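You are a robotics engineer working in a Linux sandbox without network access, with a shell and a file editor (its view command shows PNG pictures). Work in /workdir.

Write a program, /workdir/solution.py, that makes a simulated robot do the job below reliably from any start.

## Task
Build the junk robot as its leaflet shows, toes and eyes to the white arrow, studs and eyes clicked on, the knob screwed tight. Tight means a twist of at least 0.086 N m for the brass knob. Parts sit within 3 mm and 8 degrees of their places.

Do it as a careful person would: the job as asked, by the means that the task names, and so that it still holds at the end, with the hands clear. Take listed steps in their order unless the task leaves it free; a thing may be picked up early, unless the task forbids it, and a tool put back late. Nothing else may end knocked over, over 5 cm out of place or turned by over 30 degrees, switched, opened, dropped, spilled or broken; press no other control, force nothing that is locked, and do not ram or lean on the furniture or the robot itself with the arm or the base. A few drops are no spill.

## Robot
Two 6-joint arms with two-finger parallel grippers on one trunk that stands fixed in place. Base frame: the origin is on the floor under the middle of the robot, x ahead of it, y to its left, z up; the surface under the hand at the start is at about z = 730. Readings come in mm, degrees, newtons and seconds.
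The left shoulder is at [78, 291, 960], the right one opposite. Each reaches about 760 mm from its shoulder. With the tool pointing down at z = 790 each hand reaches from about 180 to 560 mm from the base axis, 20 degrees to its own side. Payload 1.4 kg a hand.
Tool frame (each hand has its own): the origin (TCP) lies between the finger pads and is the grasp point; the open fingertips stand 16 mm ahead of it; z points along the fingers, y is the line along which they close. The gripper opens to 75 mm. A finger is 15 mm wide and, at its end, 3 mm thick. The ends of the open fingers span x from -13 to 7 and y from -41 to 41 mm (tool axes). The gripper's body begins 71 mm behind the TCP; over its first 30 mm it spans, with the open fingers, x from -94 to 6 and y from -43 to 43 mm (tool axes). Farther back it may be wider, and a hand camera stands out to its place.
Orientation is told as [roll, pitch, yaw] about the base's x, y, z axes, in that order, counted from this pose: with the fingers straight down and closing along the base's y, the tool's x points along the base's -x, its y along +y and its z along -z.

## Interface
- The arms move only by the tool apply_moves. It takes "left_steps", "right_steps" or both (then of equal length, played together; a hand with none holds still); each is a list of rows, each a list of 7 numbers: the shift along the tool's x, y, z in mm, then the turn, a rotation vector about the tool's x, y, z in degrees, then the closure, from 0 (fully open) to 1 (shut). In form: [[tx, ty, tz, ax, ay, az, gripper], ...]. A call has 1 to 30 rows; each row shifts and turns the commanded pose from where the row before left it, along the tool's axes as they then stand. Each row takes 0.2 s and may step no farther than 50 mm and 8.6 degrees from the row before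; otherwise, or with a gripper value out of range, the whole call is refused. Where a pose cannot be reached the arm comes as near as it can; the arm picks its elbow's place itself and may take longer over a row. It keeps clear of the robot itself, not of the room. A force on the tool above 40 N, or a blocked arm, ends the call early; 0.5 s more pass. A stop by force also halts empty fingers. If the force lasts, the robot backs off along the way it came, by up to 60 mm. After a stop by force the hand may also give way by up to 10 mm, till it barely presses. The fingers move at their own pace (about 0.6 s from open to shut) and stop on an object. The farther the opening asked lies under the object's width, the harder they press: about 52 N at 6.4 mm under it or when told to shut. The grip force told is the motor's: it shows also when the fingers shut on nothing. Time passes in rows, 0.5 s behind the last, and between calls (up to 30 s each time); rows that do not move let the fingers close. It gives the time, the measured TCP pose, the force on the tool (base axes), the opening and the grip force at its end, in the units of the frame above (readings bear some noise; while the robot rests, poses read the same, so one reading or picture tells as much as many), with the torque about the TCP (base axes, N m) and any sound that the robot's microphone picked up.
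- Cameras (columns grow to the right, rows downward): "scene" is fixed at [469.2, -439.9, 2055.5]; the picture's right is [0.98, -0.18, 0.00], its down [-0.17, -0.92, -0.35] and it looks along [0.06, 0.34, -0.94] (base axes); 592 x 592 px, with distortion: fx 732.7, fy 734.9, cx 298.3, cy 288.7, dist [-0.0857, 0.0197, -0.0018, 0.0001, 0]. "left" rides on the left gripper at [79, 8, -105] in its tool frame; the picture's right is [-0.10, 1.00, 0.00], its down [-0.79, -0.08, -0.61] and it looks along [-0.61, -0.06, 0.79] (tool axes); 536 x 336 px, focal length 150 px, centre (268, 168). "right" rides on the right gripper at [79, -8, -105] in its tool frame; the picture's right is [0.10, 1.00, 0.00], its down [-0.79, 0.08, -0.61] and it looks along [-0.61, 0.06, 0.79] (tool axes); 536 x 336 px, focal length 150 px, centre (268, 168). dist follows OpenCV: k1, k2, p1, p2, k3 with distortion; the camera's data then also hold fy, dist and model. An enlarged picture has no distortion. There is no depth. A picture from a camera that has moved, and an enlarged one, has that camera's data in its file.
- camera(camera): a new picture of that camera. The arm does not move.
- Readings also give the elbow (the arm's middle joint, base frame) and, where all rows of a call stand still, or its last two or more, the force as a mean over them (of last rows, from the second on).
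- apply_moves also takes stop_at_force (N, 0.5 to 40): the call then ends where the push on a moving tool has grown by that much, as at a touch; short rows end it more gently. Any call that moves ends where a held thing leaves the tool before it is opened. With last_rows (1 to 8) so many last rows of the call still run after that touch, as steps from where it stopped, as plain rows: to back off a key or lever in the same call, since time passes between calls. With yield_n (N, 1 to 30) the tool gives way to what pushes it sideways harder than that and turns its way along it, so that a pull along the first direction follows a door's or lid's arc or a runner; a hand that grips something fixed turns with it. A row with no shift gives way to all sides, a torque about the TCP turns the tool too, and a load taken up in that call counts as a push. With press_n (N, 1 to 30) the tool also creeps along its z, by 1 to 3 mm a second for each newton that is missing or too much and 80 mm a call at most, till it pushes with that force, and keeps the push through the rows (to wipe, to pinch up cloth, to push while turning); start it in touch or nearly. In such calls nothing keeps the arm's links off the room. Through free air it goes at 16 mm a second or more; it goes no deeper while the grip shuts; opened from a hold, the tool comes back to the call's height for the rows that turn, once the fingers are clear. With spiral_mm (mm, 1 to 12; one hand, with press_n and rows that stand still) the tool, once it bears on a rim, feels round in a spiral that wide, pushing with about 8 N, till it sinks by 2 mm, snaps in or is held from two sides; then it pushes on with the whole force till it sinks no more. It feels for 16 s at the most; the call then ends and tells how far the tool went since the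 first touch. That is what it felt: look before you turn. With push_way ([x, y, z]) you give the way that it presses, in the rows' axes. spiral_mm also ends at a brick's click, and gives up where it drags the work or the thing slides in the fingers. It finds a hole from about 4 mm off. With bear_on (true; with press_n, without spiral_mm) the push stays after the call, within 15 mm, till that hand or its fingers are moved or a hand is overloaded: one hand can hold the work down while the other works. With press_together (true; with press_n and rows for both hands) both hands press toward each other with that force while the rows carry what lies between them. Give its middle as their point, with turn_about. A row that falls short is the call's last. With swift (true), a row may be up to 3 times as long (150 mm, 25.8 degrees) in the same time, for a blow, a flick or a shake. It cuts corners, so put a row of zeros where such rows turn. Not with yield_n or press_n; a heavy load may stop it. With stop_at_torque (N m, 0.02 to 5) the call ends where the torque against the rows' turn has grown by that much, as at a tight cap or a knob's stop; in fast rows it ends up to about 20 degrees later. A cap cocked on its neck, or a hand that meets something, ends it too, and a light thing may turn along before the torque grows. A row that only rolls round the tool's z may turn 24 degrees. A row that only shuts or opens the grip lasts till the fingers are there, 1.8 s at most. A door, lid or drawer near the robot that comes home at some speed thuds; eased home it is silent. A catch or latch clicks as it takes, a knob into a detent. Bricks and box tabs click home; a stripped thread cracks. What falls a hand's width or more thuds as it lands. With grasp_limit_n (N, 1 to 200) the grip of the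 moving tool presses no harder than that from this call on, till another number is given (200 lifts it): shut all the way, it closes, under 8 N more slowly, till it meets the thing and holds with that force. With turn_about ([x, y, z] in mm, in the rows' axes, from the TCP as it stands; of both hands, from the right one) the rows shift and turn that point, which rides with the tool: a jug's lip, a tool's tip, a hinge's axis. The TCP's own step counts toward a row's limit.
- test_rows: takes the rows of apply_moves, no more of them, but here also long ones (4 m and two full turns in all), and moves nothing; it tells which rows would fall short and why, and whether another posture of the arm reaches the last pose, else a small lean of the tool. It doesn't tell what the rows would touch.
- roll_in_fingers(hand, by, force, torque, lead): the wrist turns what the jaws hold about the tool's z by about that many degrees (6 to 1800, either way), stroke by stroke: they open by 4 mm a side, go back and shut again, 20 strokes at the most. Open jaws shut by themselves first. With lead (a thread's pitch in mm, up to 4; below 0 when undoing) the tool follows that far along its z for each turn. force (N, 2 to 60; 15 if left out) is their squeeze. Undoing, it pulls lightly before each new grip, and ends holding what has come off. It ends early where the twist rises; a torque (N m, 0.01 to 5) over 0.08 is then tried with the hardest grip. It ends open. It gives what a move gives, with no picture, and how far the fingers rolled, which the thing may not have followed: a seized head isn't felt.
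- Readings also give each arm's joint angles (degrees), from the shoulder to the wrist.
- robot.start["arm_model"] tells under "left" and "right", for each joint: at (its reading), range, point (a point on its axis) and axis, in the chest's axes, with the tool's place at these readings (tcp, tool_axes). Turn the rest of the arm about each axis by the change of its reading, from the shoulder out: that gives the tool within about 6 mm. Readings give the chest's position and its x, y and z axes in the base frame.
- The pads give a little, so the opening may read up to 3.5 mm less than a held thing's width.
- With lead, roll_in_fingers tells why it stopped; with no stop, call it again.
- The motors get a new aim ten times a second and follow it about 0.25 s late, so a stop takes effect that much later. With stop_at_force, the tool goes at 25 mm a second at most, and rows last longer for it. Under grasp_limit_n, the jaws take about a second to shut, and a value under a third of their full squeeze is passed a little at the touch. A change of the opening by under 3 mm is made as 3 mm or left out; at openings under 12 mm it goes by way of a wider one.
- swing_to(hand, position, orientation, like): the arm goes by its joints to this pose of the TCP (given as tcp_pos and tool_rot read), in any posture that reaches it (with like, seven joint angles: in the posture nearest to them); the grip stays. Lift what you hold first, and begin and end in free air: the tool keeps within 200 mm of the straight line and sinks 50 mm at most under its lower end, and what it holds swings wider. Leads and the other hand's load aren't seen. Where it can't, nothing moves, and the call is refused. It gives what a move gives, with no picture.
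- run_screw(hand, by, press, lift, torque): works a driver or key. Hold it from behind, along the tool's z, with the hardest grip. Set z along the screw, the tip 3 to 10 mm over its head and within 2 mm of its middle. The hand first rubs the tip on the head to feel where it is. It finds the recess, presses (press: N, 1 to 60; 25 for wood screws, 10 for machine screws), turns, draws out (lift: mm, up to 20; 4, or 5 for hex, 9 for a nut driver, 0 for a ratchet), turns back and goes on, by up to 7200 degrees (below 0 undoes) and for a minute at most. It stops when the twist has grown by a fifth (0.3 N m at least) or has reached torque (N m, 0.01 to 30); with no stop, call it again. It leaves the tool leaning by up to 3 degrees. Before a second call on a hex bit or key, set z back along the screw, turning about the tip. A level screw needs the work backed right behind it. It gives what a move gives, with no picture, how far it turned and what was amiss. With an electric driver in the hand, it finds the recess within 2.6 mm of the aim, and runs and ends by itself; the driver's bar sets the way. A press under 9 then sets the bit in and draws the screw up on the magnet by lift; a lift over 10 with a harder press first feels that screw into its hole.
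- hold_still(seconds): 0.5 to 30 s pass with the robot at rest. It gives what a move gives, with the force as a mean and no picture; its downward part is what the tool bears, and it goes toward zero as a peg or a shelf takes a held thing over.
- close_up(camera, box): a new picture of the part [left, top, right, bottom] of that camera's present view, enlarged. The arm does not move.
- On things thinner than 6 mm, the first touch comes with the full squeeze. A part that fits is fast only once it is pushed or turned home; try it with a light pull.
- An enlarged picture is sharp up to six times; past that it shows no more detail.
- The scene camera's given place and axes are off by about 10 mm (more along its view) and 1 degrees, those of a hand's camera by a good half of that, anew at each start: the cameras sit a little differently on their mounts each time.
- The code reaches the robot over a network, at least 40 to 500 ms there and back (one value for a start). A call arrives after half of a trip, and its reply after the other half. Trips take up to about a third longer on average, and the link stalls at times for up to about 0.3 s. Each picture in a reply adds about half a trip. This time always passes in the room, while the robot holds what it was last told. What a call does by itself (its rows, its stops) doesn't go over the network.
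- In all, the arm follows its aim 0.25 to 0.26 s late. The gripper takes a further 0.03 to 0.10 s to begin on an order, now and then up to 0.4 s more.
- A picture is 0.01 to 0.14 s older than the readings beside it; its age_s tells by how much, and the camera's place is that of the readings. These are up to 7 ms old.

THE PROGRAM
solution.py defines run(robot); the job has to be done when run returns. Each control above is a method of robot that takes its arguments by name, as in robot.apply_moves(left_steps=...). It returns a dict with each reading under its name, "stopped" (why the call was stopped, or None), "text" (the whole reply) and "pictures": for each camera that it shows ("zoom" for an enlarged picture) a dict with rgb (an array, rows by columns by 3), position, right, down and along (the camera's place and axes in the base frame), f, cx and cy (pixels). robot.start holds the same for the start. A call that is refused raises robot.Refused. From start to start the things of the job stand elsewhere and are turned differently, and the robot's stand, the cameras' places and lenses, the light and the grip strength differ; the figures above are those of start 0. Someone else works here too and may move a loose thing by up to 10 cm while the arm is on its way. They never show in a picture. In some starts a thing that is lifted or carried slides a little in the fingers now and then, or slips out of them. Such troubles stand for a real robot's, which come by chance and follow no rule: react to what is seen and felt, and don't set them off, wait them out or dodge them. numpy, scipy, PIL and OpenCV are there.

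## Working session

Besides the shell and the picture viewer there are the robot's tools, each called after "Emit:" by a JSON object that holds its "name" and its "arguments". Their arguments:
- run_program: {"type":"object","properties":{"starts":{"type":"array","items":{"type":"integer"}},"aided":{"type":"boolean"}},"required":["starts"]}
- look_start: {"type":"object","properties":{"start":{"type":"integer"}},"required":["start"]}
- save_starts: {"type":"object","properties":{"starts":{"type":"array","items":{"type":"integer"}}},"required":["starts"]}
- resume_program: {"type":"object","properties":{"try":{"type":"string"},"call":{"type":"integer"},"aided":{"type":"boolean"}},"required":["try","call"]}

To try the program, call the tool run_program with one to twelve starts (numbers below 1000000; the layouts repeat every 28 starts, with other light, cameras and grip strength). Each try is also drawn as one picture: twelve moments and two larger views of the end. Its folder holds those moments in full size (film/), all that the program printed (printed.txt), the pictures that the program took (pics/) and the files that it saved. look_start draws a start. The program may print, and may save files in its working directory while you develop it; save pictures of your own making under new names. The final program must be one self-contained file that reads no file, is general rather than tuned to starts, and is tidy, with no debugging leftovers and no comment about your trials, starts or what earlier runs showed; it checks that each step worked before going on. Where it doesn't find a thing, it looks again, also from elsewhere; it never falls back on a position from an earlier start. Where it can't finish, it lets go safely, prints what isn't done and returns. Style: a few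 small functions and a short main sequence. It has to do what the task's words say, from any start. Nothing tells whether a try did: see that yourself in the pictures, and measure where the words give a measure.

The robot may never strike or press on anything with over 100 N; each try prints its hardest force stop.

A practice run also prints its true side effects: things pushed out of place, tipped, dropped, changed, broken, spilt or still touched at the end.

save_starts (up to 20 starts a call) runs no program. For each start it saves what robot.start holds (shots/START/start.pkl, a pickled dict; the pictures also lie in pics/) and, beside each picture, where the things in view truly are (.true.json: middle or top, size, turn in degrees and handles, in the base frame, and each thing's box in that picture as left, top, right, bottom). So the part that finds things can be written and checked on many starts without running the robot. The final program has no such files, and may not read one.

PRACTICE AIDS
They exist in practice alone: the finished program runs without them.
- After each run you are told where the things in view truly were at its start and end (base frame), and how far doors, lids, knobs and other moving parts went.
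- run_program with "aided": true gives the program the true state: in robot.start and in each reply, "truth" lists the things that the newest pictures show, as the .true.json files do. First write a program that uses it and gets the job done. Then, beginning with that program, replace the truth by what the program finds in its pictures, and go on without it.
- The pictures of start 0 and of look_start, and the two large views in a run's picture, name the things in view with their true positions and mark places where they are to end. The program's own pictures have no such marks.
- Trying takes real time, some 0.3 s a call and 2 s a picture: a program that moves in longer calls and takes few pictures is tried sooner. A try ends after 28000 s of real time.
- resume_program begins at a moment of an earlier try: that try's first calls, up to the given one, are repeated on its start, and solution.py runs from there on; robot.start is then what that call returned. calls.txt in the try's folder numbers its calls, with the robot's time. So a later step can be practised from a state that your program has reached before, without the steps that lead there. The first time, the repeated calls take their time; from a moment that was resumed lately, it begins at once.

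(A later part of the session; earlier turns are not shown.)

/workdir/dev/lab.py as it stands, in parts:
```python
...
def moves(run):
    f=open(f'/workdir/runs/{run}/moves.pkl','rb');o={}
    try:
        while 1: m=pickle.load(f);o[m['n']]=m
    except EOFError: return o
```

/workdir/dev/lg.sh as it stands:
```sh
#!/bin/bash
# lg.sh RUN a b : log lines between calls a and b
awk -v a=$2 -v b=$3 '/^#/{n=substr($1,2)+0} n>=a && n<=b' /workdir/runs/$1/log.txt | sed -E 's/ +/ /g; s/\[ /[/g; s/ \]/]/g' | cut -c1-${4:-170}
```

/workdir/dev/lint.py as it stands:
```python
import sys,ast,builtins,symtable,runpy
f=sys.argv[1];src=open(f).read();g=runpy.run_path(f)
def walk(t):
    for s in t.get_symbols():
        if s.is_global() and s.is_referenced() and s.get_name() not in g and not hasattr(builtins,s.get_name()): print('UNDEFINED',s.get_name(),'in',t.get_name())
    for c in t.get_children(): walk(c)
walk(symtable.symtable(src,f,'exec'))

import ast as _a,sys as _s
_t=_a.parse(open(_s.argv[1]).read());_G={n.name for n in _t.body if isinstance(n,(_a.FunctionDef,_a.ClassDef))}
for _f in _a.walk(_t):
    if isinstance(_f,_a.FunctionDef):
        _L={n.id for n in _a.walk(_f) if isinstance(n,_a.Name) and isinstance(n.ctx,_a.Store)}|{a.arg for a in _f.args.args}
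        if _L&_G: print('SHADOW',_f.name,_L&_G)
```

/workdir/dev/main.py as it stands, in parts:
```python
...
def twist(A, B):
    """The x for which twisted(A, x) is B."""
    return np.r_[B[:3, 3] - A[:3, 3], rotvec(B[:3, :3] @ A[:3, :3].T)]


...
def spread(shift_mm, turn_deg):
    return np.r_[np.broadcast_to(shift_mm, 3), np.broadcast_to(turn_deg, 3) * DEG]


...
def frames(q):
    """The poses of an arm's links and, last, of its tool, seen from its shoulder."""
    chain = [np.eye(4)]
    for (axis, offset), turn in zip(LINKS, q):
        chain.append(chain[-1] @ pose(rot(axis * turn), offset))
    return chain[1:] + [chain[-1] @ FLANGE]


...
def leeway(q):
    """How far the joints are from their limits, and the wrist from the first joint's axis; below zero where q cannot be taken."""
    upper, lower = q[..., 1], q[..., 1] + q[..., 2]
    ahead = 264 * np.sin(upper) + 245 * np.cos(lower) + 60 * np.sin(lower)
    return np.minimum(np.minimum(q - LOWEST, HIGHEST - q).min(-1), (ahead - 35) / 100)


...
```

```bash
cd /workdir/dev; python3 - <<'E'
from lab import *
np.set_printoptions(precision=1,suppress=True,linewidth=200)
M=moves('034_start153')
for n in range(745,800):
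    if n in M and M[n]['side']=='left': m=M[n];C=m['cmd'];print(n,m['by'],len(C),m['q1']/DEG,(C[-1]-m['q1'])/DEG,'lee %.1f'%(leeway(C).min()/DEG),twist(frames(m['q1'])[-1],frames(C[-1])[-1])/spread(1,1))
E
sed -n '750,770p' ../runs/034_start153/calls.txt | tr '\n' ';'; bash lg.sh 034_start153 745 766 150
```

```text
745 nudge 2 [-42.5  30.5  33.5  -1.1  10.7 -24.3] [ 0.1  0.7 -1.1  0.9  0.6 -1.3] lee 46.7 [ 2.8 -0.5 -1.1  0.2  0.2  1.5]
746 nudge 2 [-42.5  30.6  33.5  -1.5  10.5 -23.9] [ 0.   0.6 -1.   0.9  0.7 -1. ] lee 46.5 [ 2.5  0.2 -0.6  0.4  0.1  1.2]
747 nudge 2 [-42.5  30.6  33.7  -1.4  10.6 -23.3] [ 0.   0.5 -1.1  0.8  0.7 -1.2] lee 46.5 [ 3.6 -1.5  0.4  0.  -0.1  1.3]
748 grip 1 [-42.5  30.6  33.7  -1.7  10.5 -23.2] [ 0.   0.6 -1.2  1.1  0.8 -1.2] lee 46.5 [ 3.1 -0.7 -0.   0.3  0.1  1.4]
749 glide 8 [-42.5  25.3  33.8   3.   10.  -22.5] [ 0.   1.3 -2.   1.3  1.  -1.4] lee 46.9 [ 5.7 -2.3 -1.   0.4  0.1  1.7]
752 glide 33 [-56.7  47.1   3.5  55.4  57.3  45.1] [ 0.8  2.5 -4.3  5.   0.2 -3.5] lee 19.4 [ 3.9  1.1  1.5  0.6 -0.5  2.5]
753 glide 6 [-55.1  47.4   4.1  53.6  57.3  46.4] [ 0.6  2.  -3.4  3.4  0.5 -2.5] lee 22.7 [ 4.3 -0.4  0.9  0.5 -0.7  1.7]
759 nudge 2 [-55.2  47.3   7.   49.2  58.1  48.4] [ 0.4  0.9 -3.9  4.5  0.3 -2.8] lee 19.8 [ 4.4 -3.3  8.6 -0.4 -1.   1.8]
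760 nudge 2 [-55.2  44.    9.9  45.3  58.7  50.3] [ 0.3  2.8 -3.9  4.1  0.5 -2.6] lee 19.3 [ 3.4 -1.9 -1.9  1.  -0.2  1.6]
761 nudge 2 [-55.2  43.9  12.3  40.7  58.6  52.1] [ 0.3  0.9 -3.4  4.   0.2 -2.6] lee 22.2 [ 3.8 -3.3  6.7 -0.4 -0.8  1.6]
762 nudge 2 [-55.3  41.1  15.4  36.4  58.6  54. ] [ 0.3  2.3 -4.1  4.5  0.3 -2.8] lee 22.1 [ 3.9 -2.7  0.6  0.5 -0.2  1.7]
763 nudge 2 [-55.3  41.   17.6  32.7  58.1  56.3] [ 0.3  0.9 -3.9  4.5  0.4 -3.1] lee 22.5 [ 4.6 -4.1  7.7 -0.7 -1.   1.9]
764 nudge 2 [-55.2  38.3  20.6  28.   57.7  58.7] [ 0.2  1.9 -4.1  4.6  0.5 -3.2] lee 22.7 [ 3.9 -3.4  2.2  0.1 -0.5  1.9]
767 glide 12 [-55.9  46.3   6.9  48.   59.6  43.8] [ 0.6  2.2 -4.2  5.   0.4 -3.6] lee 19.9 [ 4.   0.1  2.4  0.3 -0.7  2.3]
770 nudge 2 [-56.   46.2   9.5  44.2  60.4  45.7] [ 0.5  1.  -3.6  4.2  0.4 -2.7] lee 17.5 [ 4.6 -2.3  7.1 -0.3 -0.9  1.7]
771 nudge 2 [-56.   44.2  12.2  39.7  60.8  47.6] [ 0.4  1.8 -3.7  4.6  0.6 -2.8] lee 17.1 [ 3.8 -1.4  3.4  0.6 -0.5  1.7]
772 nudge 2 [-56.1  44.2  13.8  37.6  61.5  49.2] [ 0.4  0.9 -3.4  3.5  0.3 -2.4] lee 16.4 [ 5.  -3.6  5.9 -0.7 -1.   1.5]
773 nudge 2 [-56.1  44.2  15.1  35.   62.1  51.5] [ 0.4  1.  -3.5  4.3  0.7 -3.1] lee 15.4 [ 4.4 -2.6  7.  -0.3 -1.3  1.7]
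774 nudge 2 [-56.1  42.8  17.2  30.9  61.7  53.6] [ 0.4  0.8 -3.1  4.4  0.4 -2.8] lee 18.8 [ 3.4 -1.4  6.2 -0.2 -0.7  1.7]
775 nudge 2 [-56.   41.4  19.6  26.9  61.3  56.1] [ 0.3  0.8 -3.4  4.8  0.4 -3.3] lee 19.3 [ 3.3 -2.   6.5 -0.4 -0.7  1.9]
778 nudge 2 [-56.   40.2  21.9  22.7  62.   58.5] [ 0.4  1.1 -3.3  4.9  0.8 -3.2] lee 15.4 [ 3.2 -0.7  5.3  0.2 -0.7  1.9]
779 nudge 2 [-56.1  39.1  23.9  18.8  62.2  60.7] [ 0.4  1.1 -3.   4.5  0.7 -3. ] lee 15.5 [ 2.8 -0.1  3.2  0.2 -0.5  1.9]
780 nudge 2 [-56.   39.1  26.1  13.7  62.8  63.3] [ 0.3  0.9 -3.3  5.1  1.1 -3.3] lee 14.5 [ 3.1 -0.8  6.1  0.2 -0.9  2. ]
781 nudge 2 [-56.1  37.9  28.2  10.4  62.7  65.3] [ 0.4  0.8 -3.1  4.2  0.5 -2.9] lee 17.8 [ 4.2 -1.5  4.1 -0.4 -0.5  1.8]
782 nudge 2 [-56.1  37.   30.3   5.7  61.9  67.8] [ 0.4  0.7 -3.2  5.   0.8 -3.3] lee 18.2 [ 3.3 -0.5  4.9 -0.1 -0.5  2.1]
783 nudge 2 [-56.   35.8  32.3   2.   61.8  70.1] [ 0.3  1.  -3.   4.6  0.5 -3. ] lee 18.6 [ 2.8 -0.9  1.4 -0.  -0.1  1.8]
784 nudge 2 [-56.   35.8  34.2  -2.9  61.9  72.4] [ 0.4  0.9 -2.9  4.4  1.  -3. ] lee 15.2 [ 3.2 -0.2  2.6 -0.  -0.5  2. ]
785 nudge 2 [-56.   35.   35.9  -6.2  61.1  74.5] [ 0.4  0.8 -2.7  4.2  0.9 -3. ] lee 19.0 [ 3.1 -0.   2.1 -0.1 -0.4  2. ]
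786 nudge 2 [-56.   34.1  37.4  -7.8  60.6  75.9] [ 0.4  1.  -2.5  2.7  0.7 -2.2] lee 19.7 [ 4.5 -1.9  1.1 -0.6 -0.6  1.6]
787 nudge 2 [-56.   34.1  38.  -10.8  60.6  77.3] [ 0.4  0.8 -2.4  3.9  0.6 -2.2] lee 17.4 [3.  0.7 0.1 0.4 0.2 1.6]
788 nudge 2 [-56.   34.1  39.6 -14.8  60.5  78.9] [ 0.4  0.9 -2.6  3.9  0.8 -2.4] lee 17.0 [ 3.5 -0.4  0.5  0.2 -0.1  1.8]
789 nudge 2 [-56.   34.2  41.3 -19.5  60.5  80.6] [ 0.3  0.9 -2.7  4.2  0.8 -2.4] lee 17.2 [ 3.4 -0.6 -0.1  0.2  0.1  1.8]
790 nudge 2 [-55.9  34.2  43.1 -24.1  60.5  82.3] [ 0.3  0.9 -2.8  4.1  0.6 -2.5] lee 17.6 [ 3.9 -2.2 -0.6 -0.1  0.2  1.6]
791 nudge 2 [-55.9  34.2  43.8 -27.2  59.8  83.5] [ 0.4  0.9 -2.3  3.7  1.  -2. ] lee 20.2 [ 3.1  0.5 -1.   0.5  0.2  1.7]
794 nudge 2 [-55.8  34.3  45.4 -30.4  60.   84.8] [ 0.3  0.9 -2.5  3.7  1.8 -2.1] lee 17.0 [ 3.3  0.6  1.   0.6 -0.4  2.2]
795 nudge 2 [-55.7  33.9  46.8 -32.8  59.4  86.1] [ 0.3  0.6 -2.5  3.3  0.9 -2.1] lee 20.6 [ 4.3 -2.   1.  -0.4 -0.3  1.7]
796 nudge 2 [-55.7  33.9  47.2 -35.9  59.3  87.3] [ 0.4  0.9 -2.   3.6  0.9 -1.9] lee 18.2 [ 2.5  1.5 -3.   0.7  0.5  1.7]
799 glide 8 [-53.8  34.   48.6 -39.6  58.4  89.2] [ 0.7  0.8 -2.4  4.5  1.3 -2.7] lee 21.2 [ 3.4  3.9 -2.9  0.5  0.4  2.6]
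750 1223.7 s close_up;751 1230.8 s apply_moves;752 1232.0 s apply_moves;753 1233.8 s apply_moves;754 1234.1 s close_up;755 1234.2 s close_up;756 1234.7 s close_up;757 1235.2 s close_up;758 1235.3 s close_up;759 1236.8 s apply_moves;760 1237.8 s apply_moves;761 1238.8 s apply_moves;762 1239.8 s apply_moves;763 1240.8 s apply_moves;764 1241.8 s apply_moves;765 1241.9 s close_up;766 1242.0 s close_up;767 1245.5 s apply_moves;768 1245.6 s close_up;769 1245.7 s close_up;770 1247.2 s apply_moves;#747 trim 4 [0.25 -0.31 -0.78]
#748 gap 16.7 17.4 [0.5 -1. -0.3]
#750 hold 0.67 [-1.01 -0.02 0.77 2.27 0.35 5.58]
#750 mounting 0.81 0
#754 hold 0.67 [-0.06 0.08 0.02 0. 0.14 0.24]
#758 work 0.58 [-1.13 -1.1 10.66] [-0.29 0.19 -1.36] [0.2 -1. -0.4]
#764 trim failed 6 [1.65 -5.17 2.5]
#766 work 0.47 [-3. -3.45 6.06] [-1.96 1.29 -7.87] [-0.6 -2.5 -0.5]
```

```bash
cd /workdir/dev; python3 - <<'E'
from lab import *
np.set_printoptions(precision=1,suppress=True,linewidth=200)
M=moves('034_start153')
for n in range(640,746):
    if n in M and M[n]['side']=='left' and M[n]['by']=='glide': m=M[n];C=m['cmd'];print(n,m['by'],len(C),m['q1']/DEG,(C[-1]-m['q1'])/DEG,'lee %.1f'%(leeway(C).min()/DEG),twist(frames(m['q1'])[-1],frames(C[-1])[-1])/spread(1,1))
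E
grep swing ../runs/034_start153/calls.txt | awk '$1>600&&$1<810' | tr '\n' ';'; bash lg.sh 034_start153 640 745 110 | grep -v "sees\|work\|trim\|hold"
```

```text
650 glide 9 [-28.8  36.3 -12.8  68.8  10.5  91.1] [-0.2 -0.3 -0.1 -0.  -0.2  0. ] lee 12.2 [ 0.  -2.   2.  -0.3 -0.3 -0.2]
655 glide 7 [-32.1  36.1 -15.6  73.1  10.2  87.6] [-0.2  0.1 -0.7  0.1  0.  -0.1] lee 6.7 [ 1.7 -2.7  2.6 -0.3 -0.5 -0. ]
659 glide 28 [ -5.7   5.4  37.6   3.8 -33.7  26.7] [-0.2 -1.  -0.  -0.8  0.  -0.1] lee 0.5 [ 3.2 -1.6  8.5 -0.2 -1.8 -0.1]
662 glide 7 [ -5.8   7.1  40.3  -1.7 -33.6  26.2] [-0.2 -0.5 -0.4 -0.3  0.1 -0.2] lee 37.9 [ 3.3 -1.3  6.  -0.1 -1.   0. ]
664 glide 5 [ -6.3   7.9  41.   -3.8 -33.5  26.2] [ 0.1 -0.3 -0.4  0.2 -0.  -0.2] lee 37.2 [ 1.8  0.1  3.6 -0.2 -0.4  0.1]
667 glide 14 [-12.9   3.8  46.8 -11.6 -14.    8.7] [ 0.1  0.3 -0.5 -0.9  1.  -1. ] lee 31.6 [ 6.5  1.2  3.8 -0.4 -0.9  1.5]
670 glide 10 [-12.9  -0.8  43.   -3.8 -13.8   8.2] [-0.1  0.2 -0.4  0.   0.2 -0.1] lee 33.1 [ 1.5 -0.6  0.7 -0.  -0.1  0.1]
672 glide 24 [-3.7  7.1 54.5  7.2  0.6 -9.2] [-0.1 -0.4 -0.4 -0.   0.  -0. ] lee 23.8 [ 4.4 -1.   3.5 -0.1 -0.9 -0.1]
673 glide 5 [-3.9  9.7 53.7  4.6  0.4 -9.2] [ 0.2 -0.4  0.2 -0.1  0.1  0. ] lee 25.1 [-0.1  1.2  0.9  0.1 -0.2  0.2]
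676 glide 8 [-3.3 13.5 55.6 -0.8  0.3 -9.1] [-0.2 -0.1 -0.2  0.2  0.2 -0.1] lee 22.7 [ 1.4 -0.5  1.   0.1 -0.2  0. ]
678 glide 5 [-3.3 15.6 56.  -2.8  0.7 -9.1] [ 0.1 -0.4 -0.3  0.  -0.2 -0.1] lee 22.3 [ 3.7 -0.4  2.8 -0.3 -0.7  0.1]
686 glide 8 [-3.5  9.1 54.3  4.8  0.9 -9. ] [-0.1  0.  -0.3  0.   0.1 -0.1] lee 23.9 [ 1.8 -0.1  0.9  0.1 -0.2  0. ]
690 glide 51 [-52.5  57.2  -6.5  69.1  66.9  15.9] [-0.1  0.1 -0.1  0.4  0.4  0.2] lee -0.0 [ 0.  -0.6  1.3  0.7  0.2 -0.4]
691 glide 6 [-51.2  57.2  -4.2  64.8  67.5  19.6] [-0.  -0.7 -0.3  0.2  0.5  0.2] lee 11.9 [ 2.2 -2.4  6.2 -0.2 -0.7 -0.3]
703 glide 8 [-48.8  57.2  -4.1  65.   69.2  19.8] [-0.1 -0.2 -0.2  0.3  0.2 -0.1] lee 11.6 [ 0.8 -1.3  2.8 -0.1 -0.3 -0.1]
706 glide 11 [-47.9  52.4   3.6  52.3  69.2  30.2] [ 0.3 -0.5 -0.3 -0.2 -0.1 -0.1] lee 11.5 [ 2.1 -0.2  2.5 -0.9 -0.6  0.3]
710 glide 10 [-52.1  54.8  -2.7  67.7  67.8  17.9] [-0.  -0.2 -0.1 -0.1  0.1  0.3] lee 12.1 [ 0.7 -0.8  1.1 -0.1 -0.1 -0.1]
713 glide 29 [-48.9  16.8  45.9 -32.1  50.3 -48. ] [ 0.1 -0.1 -0.5  0.3  0.2 -0.1] lee 13.6 [ 2.  -0.7  2.8 -0.3 -0.3  0.3]
719 glide 26 [-11.9   0.6  44.3  -5.2 -16.4   9.7] [ 0.  -0.5 -0.5  0.   0.3 -0.1] lee 31.0 [ 3.3  0.3  6.3 -0.1 -1.   0.3]
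722 glide 6 [-12.    3.   46.   -9.7 -15.4   9.7] [-0.  -0.5  0.1 -0.4 -0.5 -0.1] lee 32.1 [ 0.5 -1.7  3.9 -0.5 -0.7 -0.4]
724 glide 5 [-12.1   3.7  47.2 -12.  -16.    9.7] [-0.  -0.2 -0.2 -0.  -0.1 -0. ] lee 31.2 [ 1.3 -0.7  2.5 -0.1 -0.4 -0.1]
731 glide 51 [-32.3  29.7   4.4  56.   47.7 -91.5] [ 0.5  1.8 -2.8  4.8  1.4 -4.2] lee 14.3 [ 0.6  8.1  2.4  1.6 -0.1  3.3]
734 glide 24 [-32.4  23.9 -10.1  74.7  47.8 -88.7] [ 0.   1.6 -3.2  3.4  0.2 -3.2] lee 1.7 [ 2.2 -0.6  4.  -0.2 -0.6  2.2]
736 glide 6 [-32.   24.  -10.6  73.6  47.7 -84.5] [ 0.2  1.  -3.1  2.5  0.1 -3.3] lee 3.5 [ 4.6 -1.5  7.8 -1.1 -1.7  2.4]
737 glide 23 [-42.6  23.7  34.2   5.7   9.3 -24.7] [-0.1  0.9 -2.3  1.4  1.7 -2.2] lee 7.9 [ 8.4 -3.4  2.9  0.2 -0.6  2.6]
738 glide 6 [-42.4  26.1  33.    4.2   9.8 -24.6] [ 0.1  0.8 -1.9  1.6  1.2 -2. ] lee 46.0 [ 6.  -1.5  1.7  0.2 -0.1  2.5]
741 glide 7 [-42.3  29.6  33.3   0.5  10.  -25.1] [ 0.1  0.4 -1.4  1.1  1.4 -2. ] lee 46.8 [ 5.6 -0.8  1.9  0.2 -0.4  2.4]
743 glide 5 [-42.4  30.5  33.2  -1.1  10.3 -25.6] [ 0.1  0.7 -1.1  1.4  1.1 -1.6] lee 46.9 [ 2.6  2.  -1.5  0.7  0.3  2.1]
614 979.7 s swing_to;615 980.5 s swing_to;656 1064.4 s swing_to;657 1065.2 s swing_to;716 1160.2 s swing_to;717 1161.0 s swing_to;808 1286.8 s swing_to;809 1287.6 s swing_to;#653 SOUND heard: snap
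#655 == ckpt clock 1064 cpu 128 real 1424
#655 ==== seat 9 red cog
#657 best turn 0.92 20.0
#657 turn stand left 20.0 20.0
#666 gap 45.2 45.8 [0.7 0.7 -0.4]
#670 plan 0.61
#670 take red cog left lean 22.5 [359.91 272.46 748.1]
#685 gap 14.3 16 [-0.9 0.4 -0.8]
#687 mounting 0.59 0
#715 seat 0.52 [0.13 -0.43 0.38] [-0.1 -0.2 12.58]
#715 == ckpt clock 1158 cpu 143 real 1612
#715 ==== seat 10 spring arm
#717 best turn 1.22 90.0
#717 turn stand left 90.0 90.0
#729 gap 45.2 45.8 [-1.8 0.4 -0.3]
#734 plan 0.98
#734 take spring arm left lean 30.0 [416.89 52.69 748.1]
```

```bash
cd /workdir/dev; python3 - <<'E'
from lab import *
np.set_printoptions(precision=1,suppress=True,linewidth=200)
allm=[]
for d in sorted(glob.glob('../runs/034_*')):
    run=d.split('/')[-1];M=moves(run);o=[]
    for n,m in M.items():
        if m['by']=='glide' and m['goal']:
            g,a,k=m['goal'];free=k.get('free',a[1] if len(a)>1 else True)
            if free:
                e=abs(m['q1']-np.clip(g,LOWEST-3*DEG,HIGHEST+3*DEG)).max()/DEG;allm.append(e)
                if e>1.6:o.append(f"{n}{m['side'][0]}:{e:.1f}"+('L' if leeway(g)<1.5*DEG else ''))
    print(run[9:],*o)
print(np.percentile(allm,[50,90,97,99]))
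E
```

```text
147 741r:1.7
150 1525r:1.8
151
153 734l:3.4 736l:3.3 737l:2.0 738l:1.8 752l:4.1 753l:2.5 767l:4.0 806l:6.1 826l:2.1
159 1337r:1.6
163
164 159l:1.6 263r:2.0 536l:3.0 816l:1.7 951l:1.8 1080l:1.8 1312r:2.0 2024r:1.7
165 132l:2.0
166 346r:1.6
167 42l:2.0 95r:1.7 480l:1.9 969r:1.7 1077r:1.8 1222r:1.7
[0.5 0.9 1.2 1.5]
```

```bash
cd /workdir/dev; ls; wc -l src/*.py; cat build.sh; cat /workdir/solution.py
```

```text
__pycache__
aid.py
an1.py
an10.py
an2.py
an3.py
an4.py
an5.py
an6.py
an7.py
an8.py
an9.py
bigmiss.py
build.sh
cl.py
col.py
drift.py
dv.py
e_.py
ed.py
exp1.py
fit0.py
k2.py
kin.py
knobm.py
lab.py
lg.sh
lint.py
main.py
models.py
mont.py
mv.py
plans.sh
plot.py
raw.py
rough.py
seatlog.py
sh_all.py
sh_big.py
sh_finger.py
sh_x.py
show.py
smoke.py
sol_pipeline.py
src
src_029
src_030
src_031
src_034
stat_.py
stiff.py
sweep.py
t1.py
t2.py
t3.py
t4.py
t5.py
t_.py
t_board.py
t_esc.py
t_exam.py
t_eye.py
t_face.py
t_feas.py
t_find.py
t_flip.py
t_hold.py
t_host.py
t_last.py
t_limb.py
t_lm.py
t_plan.py
t_rake.py
t_rest.py
t_shoe.py
t_survey.py
t_turn.py
t_turn2.py
t_work.py
t_yaw.py
topv.py
twistm.py
why.py
    97 src/1_geo.py
   135 src/2_shape.py
   118 src/3_parts.py
   202 src/4_vision.py
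   289 src/6_arm.py
   257 src/7_cell.py
   309 src/8_find.py
   412 src/9a_plan.py
   321 src/9b_skill.py
   389 src/9c_seat.py
    65 src/9d_job.py
  2594 total
#!/bin/bash
cd /workdir/dev; python3 - <<'P'
import glob
open('main.py','w').write('\n\n\n'.join(open(f).read().strip('\n') for f in sorted(glob.glob('src/*.py')))+'\n')
P
python3 lint.py main.py | grep -v " in top"
import sys; sys.path.insert(0,'/workdir/dev')
import lab
def run(robot): lab.whole(robot,cap=110)
```

```bash
cd /workdir/dev; cat src/6_arm.py
```

```text
# ---------------------------------------------------------------- the arms

LINKS = ((Z, (0, 0, 0)), (Y, (20, 0, 0)), (Y, (0, 0, 264)), (Y, (245, 0, 60)), (Z, (74, 0, 0)), (X, (0, 0, 0)))
FLANGE = pose(rot(Y * np.pi / 2), (166.35, 0, -44.05))
LOWEST = np.array([-100, -80, -54, -80, -81, -111]) * DEG
HIGHEST = np.array([100, 110, 79, 81, 81, 111]) * DEG
FRICTION = np.array([0.45, 1.4, 1.1, 1.0, 0.9, 0.75]) * DEG
STIFFNESS = np.array([75, 78, 80, 13, 13, 13]) * 1000.0
BREAKAWAY = np.array([0.7, 2.6, 2.1, 1.7, 1.3, 1.4]) * DEG


def frames(q):
    """The poses of an arm's links and, last, of its tool, seen from its shoulder."""
    chain = [np.eye(4)]
    for (axis, offset), turn in zip(LINKS, q):
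        chain.append(chain[-1] @ pose(rot(axis * turn), offset))
    return chain[1:] + [chain[-1] @ FLANGE]


def joints(T):
    """The joint angles for one tool pose or many, seen from the shoulder; beyond the limits where out of reach."""
    def turned(a, b, by):
        return a * np.cos(by) + b * np.sin(by), b * np.cos(by) - a * np.sin(by)

    x, y, z, p = T[..., :3, :].T
    wrist = p - 166.35 * z - 44.05 * x
    swing = heading(wrist)
    (zx, zy), (yx, yy) = turned(z[0], z[1], swing), turned(y[0], y[1], swing)
    pitch, aside = np.arctan2(-z[2], zx), np.pi / 2 - arccos(zy)
    yz, yx = turned(y[2], yx, pitch)
    out, up = np.hypot(*wrist[:2]) - 20 - 74 * np.cos(pitch), wrist[2] + 74 * np.sin(pitch)
    upper, fore, span = 264, np.hypot(245, 60), np.hypot(out, up)
    shoulder = np.arctan2(out, up) - arccos((upper ** 2 + span ** 2 - fore ** 2) / (2 * upper * span))
    elbow = np.arctan2(245, -60) - arccos((upper ** 2 + fore ** 2 - span ** 2) / (2 * upper * fore))
    return np.array([swing, shoulder, elbow, pitch - shoulder - elbow, aside, np.arctan2(yz, turned(yx, yy, aside)[1])]).T


def levers(q):
    """The lever in metres with which the hand's weight bears on each joint."""
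    q, pitch = q.T, q[..., 1:4].sum(-1)
    wrist, none = (0.074 + 0.09 * np.cos(q[4])) * np.cos(pitch), 0 * pitch
    elbow = wrist / 2 + 0.252 * np.cos(q[1] + q[2] - 0.24)
    return np.array([none, elbow + 0.4 * np.sin(q[1]), elbow, wrist, -0.09 * np.sin(q[4]) * np.sin(pitch), none]).T


def leeway(q):
    """How far the joints are from their limits, and the wrist from the first joint's axis; below zero where q cannot be taken."""
    upper, lower = q[..., 1], q[..., 1] + q[..., 2]
    ahead = 264 * np.sin(upper) + 245 * np.cos(lower) + 60 * np.sin(lower)
    return np.minimum(np.minimum(q - LOWEST, HIGHEST - q).min(-1), (ahead - 35) / 100)


def fingers(T, gap):
    return [Body(FINGER, T @ pose(np.diag([1, s, 1]), Y * s * gap / 2)) for s in (1, -1)]


class Camera(Body):
    def __init__(self, robot, name):
        self.robot, self.name, self.data = robot, name, robot.start["pictures"][name]
        axes = Rotation.from_matrix(np.array([self.data[k] for k in ("right", "down", "along")]).T)
        super().__init__(None, pose(axes.as_matrix(), self.data["position"]))
        self.size, self.gain = np.array(self.data["rgb"].shape[1::-1]), np.ones(3, np.float32)

    def pixels(self, points):
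        c = apply(inv(self.T), points)
        u = c[..., :2] / np.maximum(c[..., 2:], 1)
        u = u * (1 + self.data.get("dist", [0])[0] * np.minimum(norm(u), 1)[..., None] ** 2)
        return u * self.data["f"] + [self.data["cx"], self.data["cy"]]

    def zoom(self, middle, half):
        half = self.size * np.clip(np.max(half / self.size), 1 / 12, 1 / 2)
        middle = np.clip(middle, half, self.size - half)
        corners = [int(round(v)) for v in (*(middle - half), *(middle + half))]
        return View(self.robot.close_up(camera=self.name, box=corners)["pictures"]["zoom"], self)

    def view(self, centre, radius):
        """A picture of what lies within a radius of a point."""
        pixels = self.pixels(centre + radius * np.vstack([self.T[:3, :2].T, -self.T[:3, :2].T]))
        return self.zoom(pixels.mean(0), np.ptp(pixels, axis=0) / 2)


class Arm:
    """One arm: its readings, what it was told, and how its true pose differs from the one read."""

    def __init__(self, robot, side, crew):
        self.robot, self.side, self.crew, self.sign = robot, side, crew, 1 if side == "left" else -1
        self.shoulder, self.camera = np.array([60.0, 300 * self.sign, 960]), Camera(robot, side)
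        self.errors, self.bias, self.sightings = np.zeros(21), np.zeros(6), []
        self.lead, self.breakaway = np.array([-FRICTION, FRICTION]), np.array([BREAKAWAY, BREAKAWAY])
        self.held, self.opening, self.clicks = None, 75.0, 0
        self.trunk, self.berth, self.mishaps = Body(TRUNK, np.eye(4)), 18, []
        self.mount = inv(shift(self.shoulder) @ self.pose_read(robot.start)) @ self.camera.T
        self.read(robot.start)
        self.told, self.aim = self.q, frames(self.q)[-1]

    def pose_read(self, reply):
        R = Rotation.from_euler("xyz", reply[self.side + "_tool_rot"], degrees=True).as_matrix() @ DOWN
        return pose(R, reply[self.side + "_tcp_pos"] - self.shoulder)

    def read(self, reply):
        self.q, self.gap = joints(self.pose_read(reply)), reply[self.side + "_finger_gap"]
        self.force = np.array(reply[self.side + "_contact_force"])
        self.refresh()

    def refresh(self):
        self.camera.T = self.tool(self.q) @ self.mount

    @property
    def T(self):
        return self.camera.T @ inv(self.mount)

    @property
    def hold(self):
        """The pose of the held part in the tool's frame."""
        return self.mount @ self.held.local

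    def believe_camera(self):
        """Take the camera's fitted pose as true for the postures near this one."""
        self.bias = self.bias + (self.solve(self.T) - self.q).clip(-0.1, 0.1)

    def links(self, q, errors=None):
        e = self.errors if errors is None else errors
        q = q + e[3:9] + (self.bias if errors is None else 0)
        chain = shift(self.shoulder + e[:3]) @ frames(q + e[9:15] * levers(q))
        chain[-1] = chain[-1] @ pose(rot(e[18:]), e[15:18])
        return chain

    def tool(self, q):
        """Where the tool truly is when the joints read q."""
        return self.links(q)[-1]

    def solve(self, T):
        """What the joints read when the tool truly is at T."""
        e = self.errors
        q = joints(shift(-self.shoulder - e[:3]) @ T @ inv(pose(rot(e[18:]), e[15:18])))
        return q - e[9:15] * levers(q) - e[3:9] - self.bias

    def strain(self, T):
        """How unwelcome the posture for a tool pose is: near the joints' limits, or near one in which a step failed."""
        q = self.solve(T)
        spare, luck = leeway(q), sum(np.exp(-(norm(q - mishap) / 0.5) ** 2) for mishap in self.mishaps)
        cost = np.exp(-abs(spare) / (6 * DEG)) + 0.15 * q[..., 4] ** 2 + 0.045 * q[..., 5] ** 2 + 0.7 * luck
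        return np.where(spare < 0, np.inf, cost)

    def hand(self, T, gap):
        return fingers(T, gap) + [Body(HAND, T), Body(STALK, T), Body(LENS, T @ self.mount)]

    def bodies(self, q=None, gap=None, laden=True):
        chain = self.links(self.q if q is None else q)
        load = [Body(self.held.shape, chain[-1] @ self.hold)] if self.held and laden else []
        return self.hand(chain[-1], gap or self.gap) + load + [Body(WRIST, chain[3]), Body(FOREARM, chain[2])]

    def whole(self, q=None, laden=True):
        """All of the arm, with the berth that the other arm has to give it."""
        upper = Body(UPPER_ARM, self.links(self.q if q is None else q)[1])
        return [Body(b.shape, b.T, self.berth) for b in self.bodies(q, laden=laden) + [upper]]

    def call(self, control, **arguments):
        try:
            reply = getattr(self.robot, control)(**arguments)
        except self.robot.Refused as refusal:
            raise Trouble(refusal) from None
        for arm in self.crew:
            arm.read(reply)
        self.clicks += any(sound in str(reply.get("heard")) for sound in ("snap", "click"))
        return reply

    def resync(self):
        """Make the commanded pose known again: it becomes the pose read, as it does for both arms when a call is stopped."""
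        q, T = self.q, frames(self.q)[-1]
        turn = Rotation.from_matrix(T[:3, :3] @ DOWN).as_euler("xyz", degrees=True)
        with suppress(Trouble):
            self.call("swing_to", hand=self.side, position=(T[:3, 3] + self.shoulder).tolist(), orientation=turn.tolist())
            self.told, self.aim = q, T

    def row(self, q):
        """The row that takes the commanded pose to a posture. Rows count to two decimals only."""
        step = inv(self.aim) @ frames(q)[-1]
        row = np.r_[step[:3, 3], rotvec(step[:3, :3]) / DEG].round(2)
        self.told, self.aim = q, rigid(self.aim @ pose(rot(row[3:] * DEG), row[:3]))
        return [*row.tolist(), 1 - self.opening / 75]

    def play(self, commands, **options):
        """Send joint commands, one a row."""
        path = [self.told]
        for q in commands:
            x = twist(frames(path[-1])[-1], frames(q)[-1])
            path += list(np.linspace(path[-1], q, int(max(norm(x[:3]) / 47, norm(x[3:]) / DEG / 8.2)) + 2)[1:])
        for first in range(1, len(path), 30):
            reply = self.call("apply_moves", **{self.side + "_steps": [self.row(q) for q in path[first:first + 30]]}, **options)
            if reply["stopped"] or "short by" in reply["text"]:
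                self.trunk.berth += 4 * ("robot's body" in reply["text"])
                for arm in self.crew:
                    arm.berth += 4 * ("other arm" in reply["text"])
                    arm.told, arm.aim = arm.q, frames(arm.q)[-1]
                    arm.resync()
                raise Trouble(reply["stopped"]) if reply["stopped"] else Blocked(f"the {self.side} arm falls short")
        return reply

    def glide(self, way, pace=30.0, free=True):
        """Go through joint waypoints at pace mm a row, leading each joint by its friction."""
        if leeway(np.array(way)).min() < min(leeway(self.q), 0) - 5 * DEG:
            raise Blocked(f"the {self.side} arm would pass its limits")
        path = [self.q]
        for q in np.clip(way, LOWEST - 3 * DEG, HIGHEST + 3 * DEG):
            d = abs(q - path[-1])
            lengths = [twist(frames(a)[-1], frames(a + (q - path[-1]) / 20)[-1]) for a in np.linspace(path[-1], q, 4)]
            rows = max(max(norm(t[:3]), norm(t[3:]) * 300) for t in lengths) * 20 / pace
            path += list(np.linspace(path[-1], q, int(max(rows, d.max() * 150 / pace)) + 2)[1:])
        path, sense, turned = np.array(path), np.zeros(6), self.q
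        commands = []
        for n in range(1, len(path)):
            ahead = np.where(abs(path[n] - turned) > 0.1 * DEG, np.sign(path[n] - turned), 0)
            sense, turned = np.where(ahead, ahead, sense), np.where(ahead, path[n], turned)
            lead = self.lead.mean(0) + sense * np.ptp(self.lead, axis=0) / 2
            if n == 1 or abs(lead - (commands[-1] - path[n - 1])).max() > DEG:
                commands.append(path[n - 1] + (self.lead.mean(0) + lead) / 2)
            commands.append(path[n] + lead)
        reply = self.play(commands + [commands[-1]] * 2 + [path[-1] + self.lead.mean(0)])
        if abs(path[-1] - self.q).max() > (5 if free else 14) * DEG:
            self.play([self.q] * 2)
            raise Trouble(f"the {self.side} arm has met something")
        if free:
            miss = np.clip(path[-1] - self.q, -0.6 * DEG, 0.6 * DEG)
            self.lead += 0.5 * miss * [sense < 0, sense > 0]
            self.lead = np.clip(self.lead * [[-1], [1]], 0.1 * FRICTION, 2.2 * FRICTION) * [[-1], [1]]
        return reply

    def go(self, T, pace, free=True):
        """Take the tool to a pose by the straight way."""
        x = twist(self.T, T)
        count = int(max(norm(x[:3]), norm(x[3:]) * 150) / 15) + 1
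        return self.glide([self.solve(twisted(self.T, x * (n + 1) / count)) for n in range(count)], pace, free)

    def circle(self, centre, turn, pace, sink=0.0):
        """Swing the tool round the upright line through a point."""
        poses = [shift(-Z * sink) @ about(centre, Z * t) @ self.T for t in np.linspace(0, turn, int(abs(turn) * 4) + 2)]
        return self.glide([self.solve(T) for T in poses[1:]], pace, False)

    def nudge(self, change):
        """Turn joints by a fraction of a degree, each with a short pulse past its friction."""
        before, side, sense = self.q, (change > 0).astype(int), np.sign(change)
        rest = before + self.lead.mean(0)
        self.play([rest + sense * self.breakaway[side, range(6)] + 2 * np.clip(change, -0.8 * DEG, 0.8 * DEG), rest + change])
        self.breakaway[side, range(6)] += np.clip(1.2 * sense * (change - (self.q - before)), -0.4 * DEG, 0.3 * DEG)
        self.breakaway = np.clip(self.breakaway, 0.4 * BREAKAWAY, 1.7 * BREAKAWAY)

    def sway(self, q, point):
        """How a point (in the tool's frame) moves with each joint."""
        chain = self.links(q)
        axes = [T[:3, :3] @ axis for T, (axis, _) in zip(chain, LINKS)]
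        return np.cross(axes, apply(chain[-1], point) - chain[:-1, :3, 3])

    def stroke(self, q, point, way):
        """The one joint that moves a point most nearly that way: its turn for a mm, and the way it truly goes."""
        sway = self.sway(q, point)
        n = np.argmax(abs(sway @ way) / (norm(sway) + 25))
        sense = np.sign(sway[n] @ way)
        return np.eye(6)[n] * sense / norm(sway[n]), unit(sway[n]) * sense

    def trim(self, goal, points, axis, across, along):
        """Nudge the tool until points (in the tool's frame) are where the goal has them, within the two tolerances."""
        W = ((EYE - np.outer(axis, axis)) / across + np.outer(axis, axis) / along) / np.sqrt(len(points))
        wrist, misses = [3, 4, 5][:1 + len(points)], []
        for n in range(14):
            miss = ((apply(goal, points) - apply(self.T, points)) @ W).ravel()
            misses.append(norm(miss))
            if misses[-1] < 1 or n > np.argmin(misses) + 5 or leeway(self.q) < -2.5 * DEG:
                break
            J, choices = np.hstack([self.sway(self.q, point) @ W for point in points]), []
            for used, price in ((wrist, 0), (wrist + [0], 0.3), (wrist + [1], 0.6), (wrist + [2], 0.6)):
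                change = np.zeros(6)
                change[used] = np.linalg.solve(J[used] @ J[used].T + 200 * np.eye(len(used)), J[used] @ miss)
                choices.append((norm(change @ J - miss) ** 2 + 800 * change @ change + price, change))
            change = min(choices, key=lambda c: c[0])[1]
            self.nudge(change * (norm(J) * abs(change) > 0.4) / max(1, abs(change).max() / (1.5 * DEG)))
        log("  trim" if misses[-1] < 1 else "  trim failed", n, np.linalg.solve(W, miss[:3]))

    def push(self, force, point, wiggle=0.0):
        """Press with a force at a point (in the tool's frame), circling with another across it; then ease off."""
        across = wiggle * unit(np.cross(force, X + Y + Z))
        held = [force + rot(unit(force) * n * np.pi / 3) @ across * min(0.4 + n / 8, 1) for n in range(14 if wiggle else 2)]
        forces = np.vstack([np.linspace(0, force, int(norm(force) / 2) + 2), held, np.outer([1, 0.7, 0.4, 0.1], force)])
        return self.play(self.q + self.lead.mean(0) + forces @ self.sway(self.q, point).T / STIFFNESS)

    def grip(self, opening, **options):
        self.opening = float(np.clip(opening, 0, 75))
        return self.play([self.told], **options)
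```

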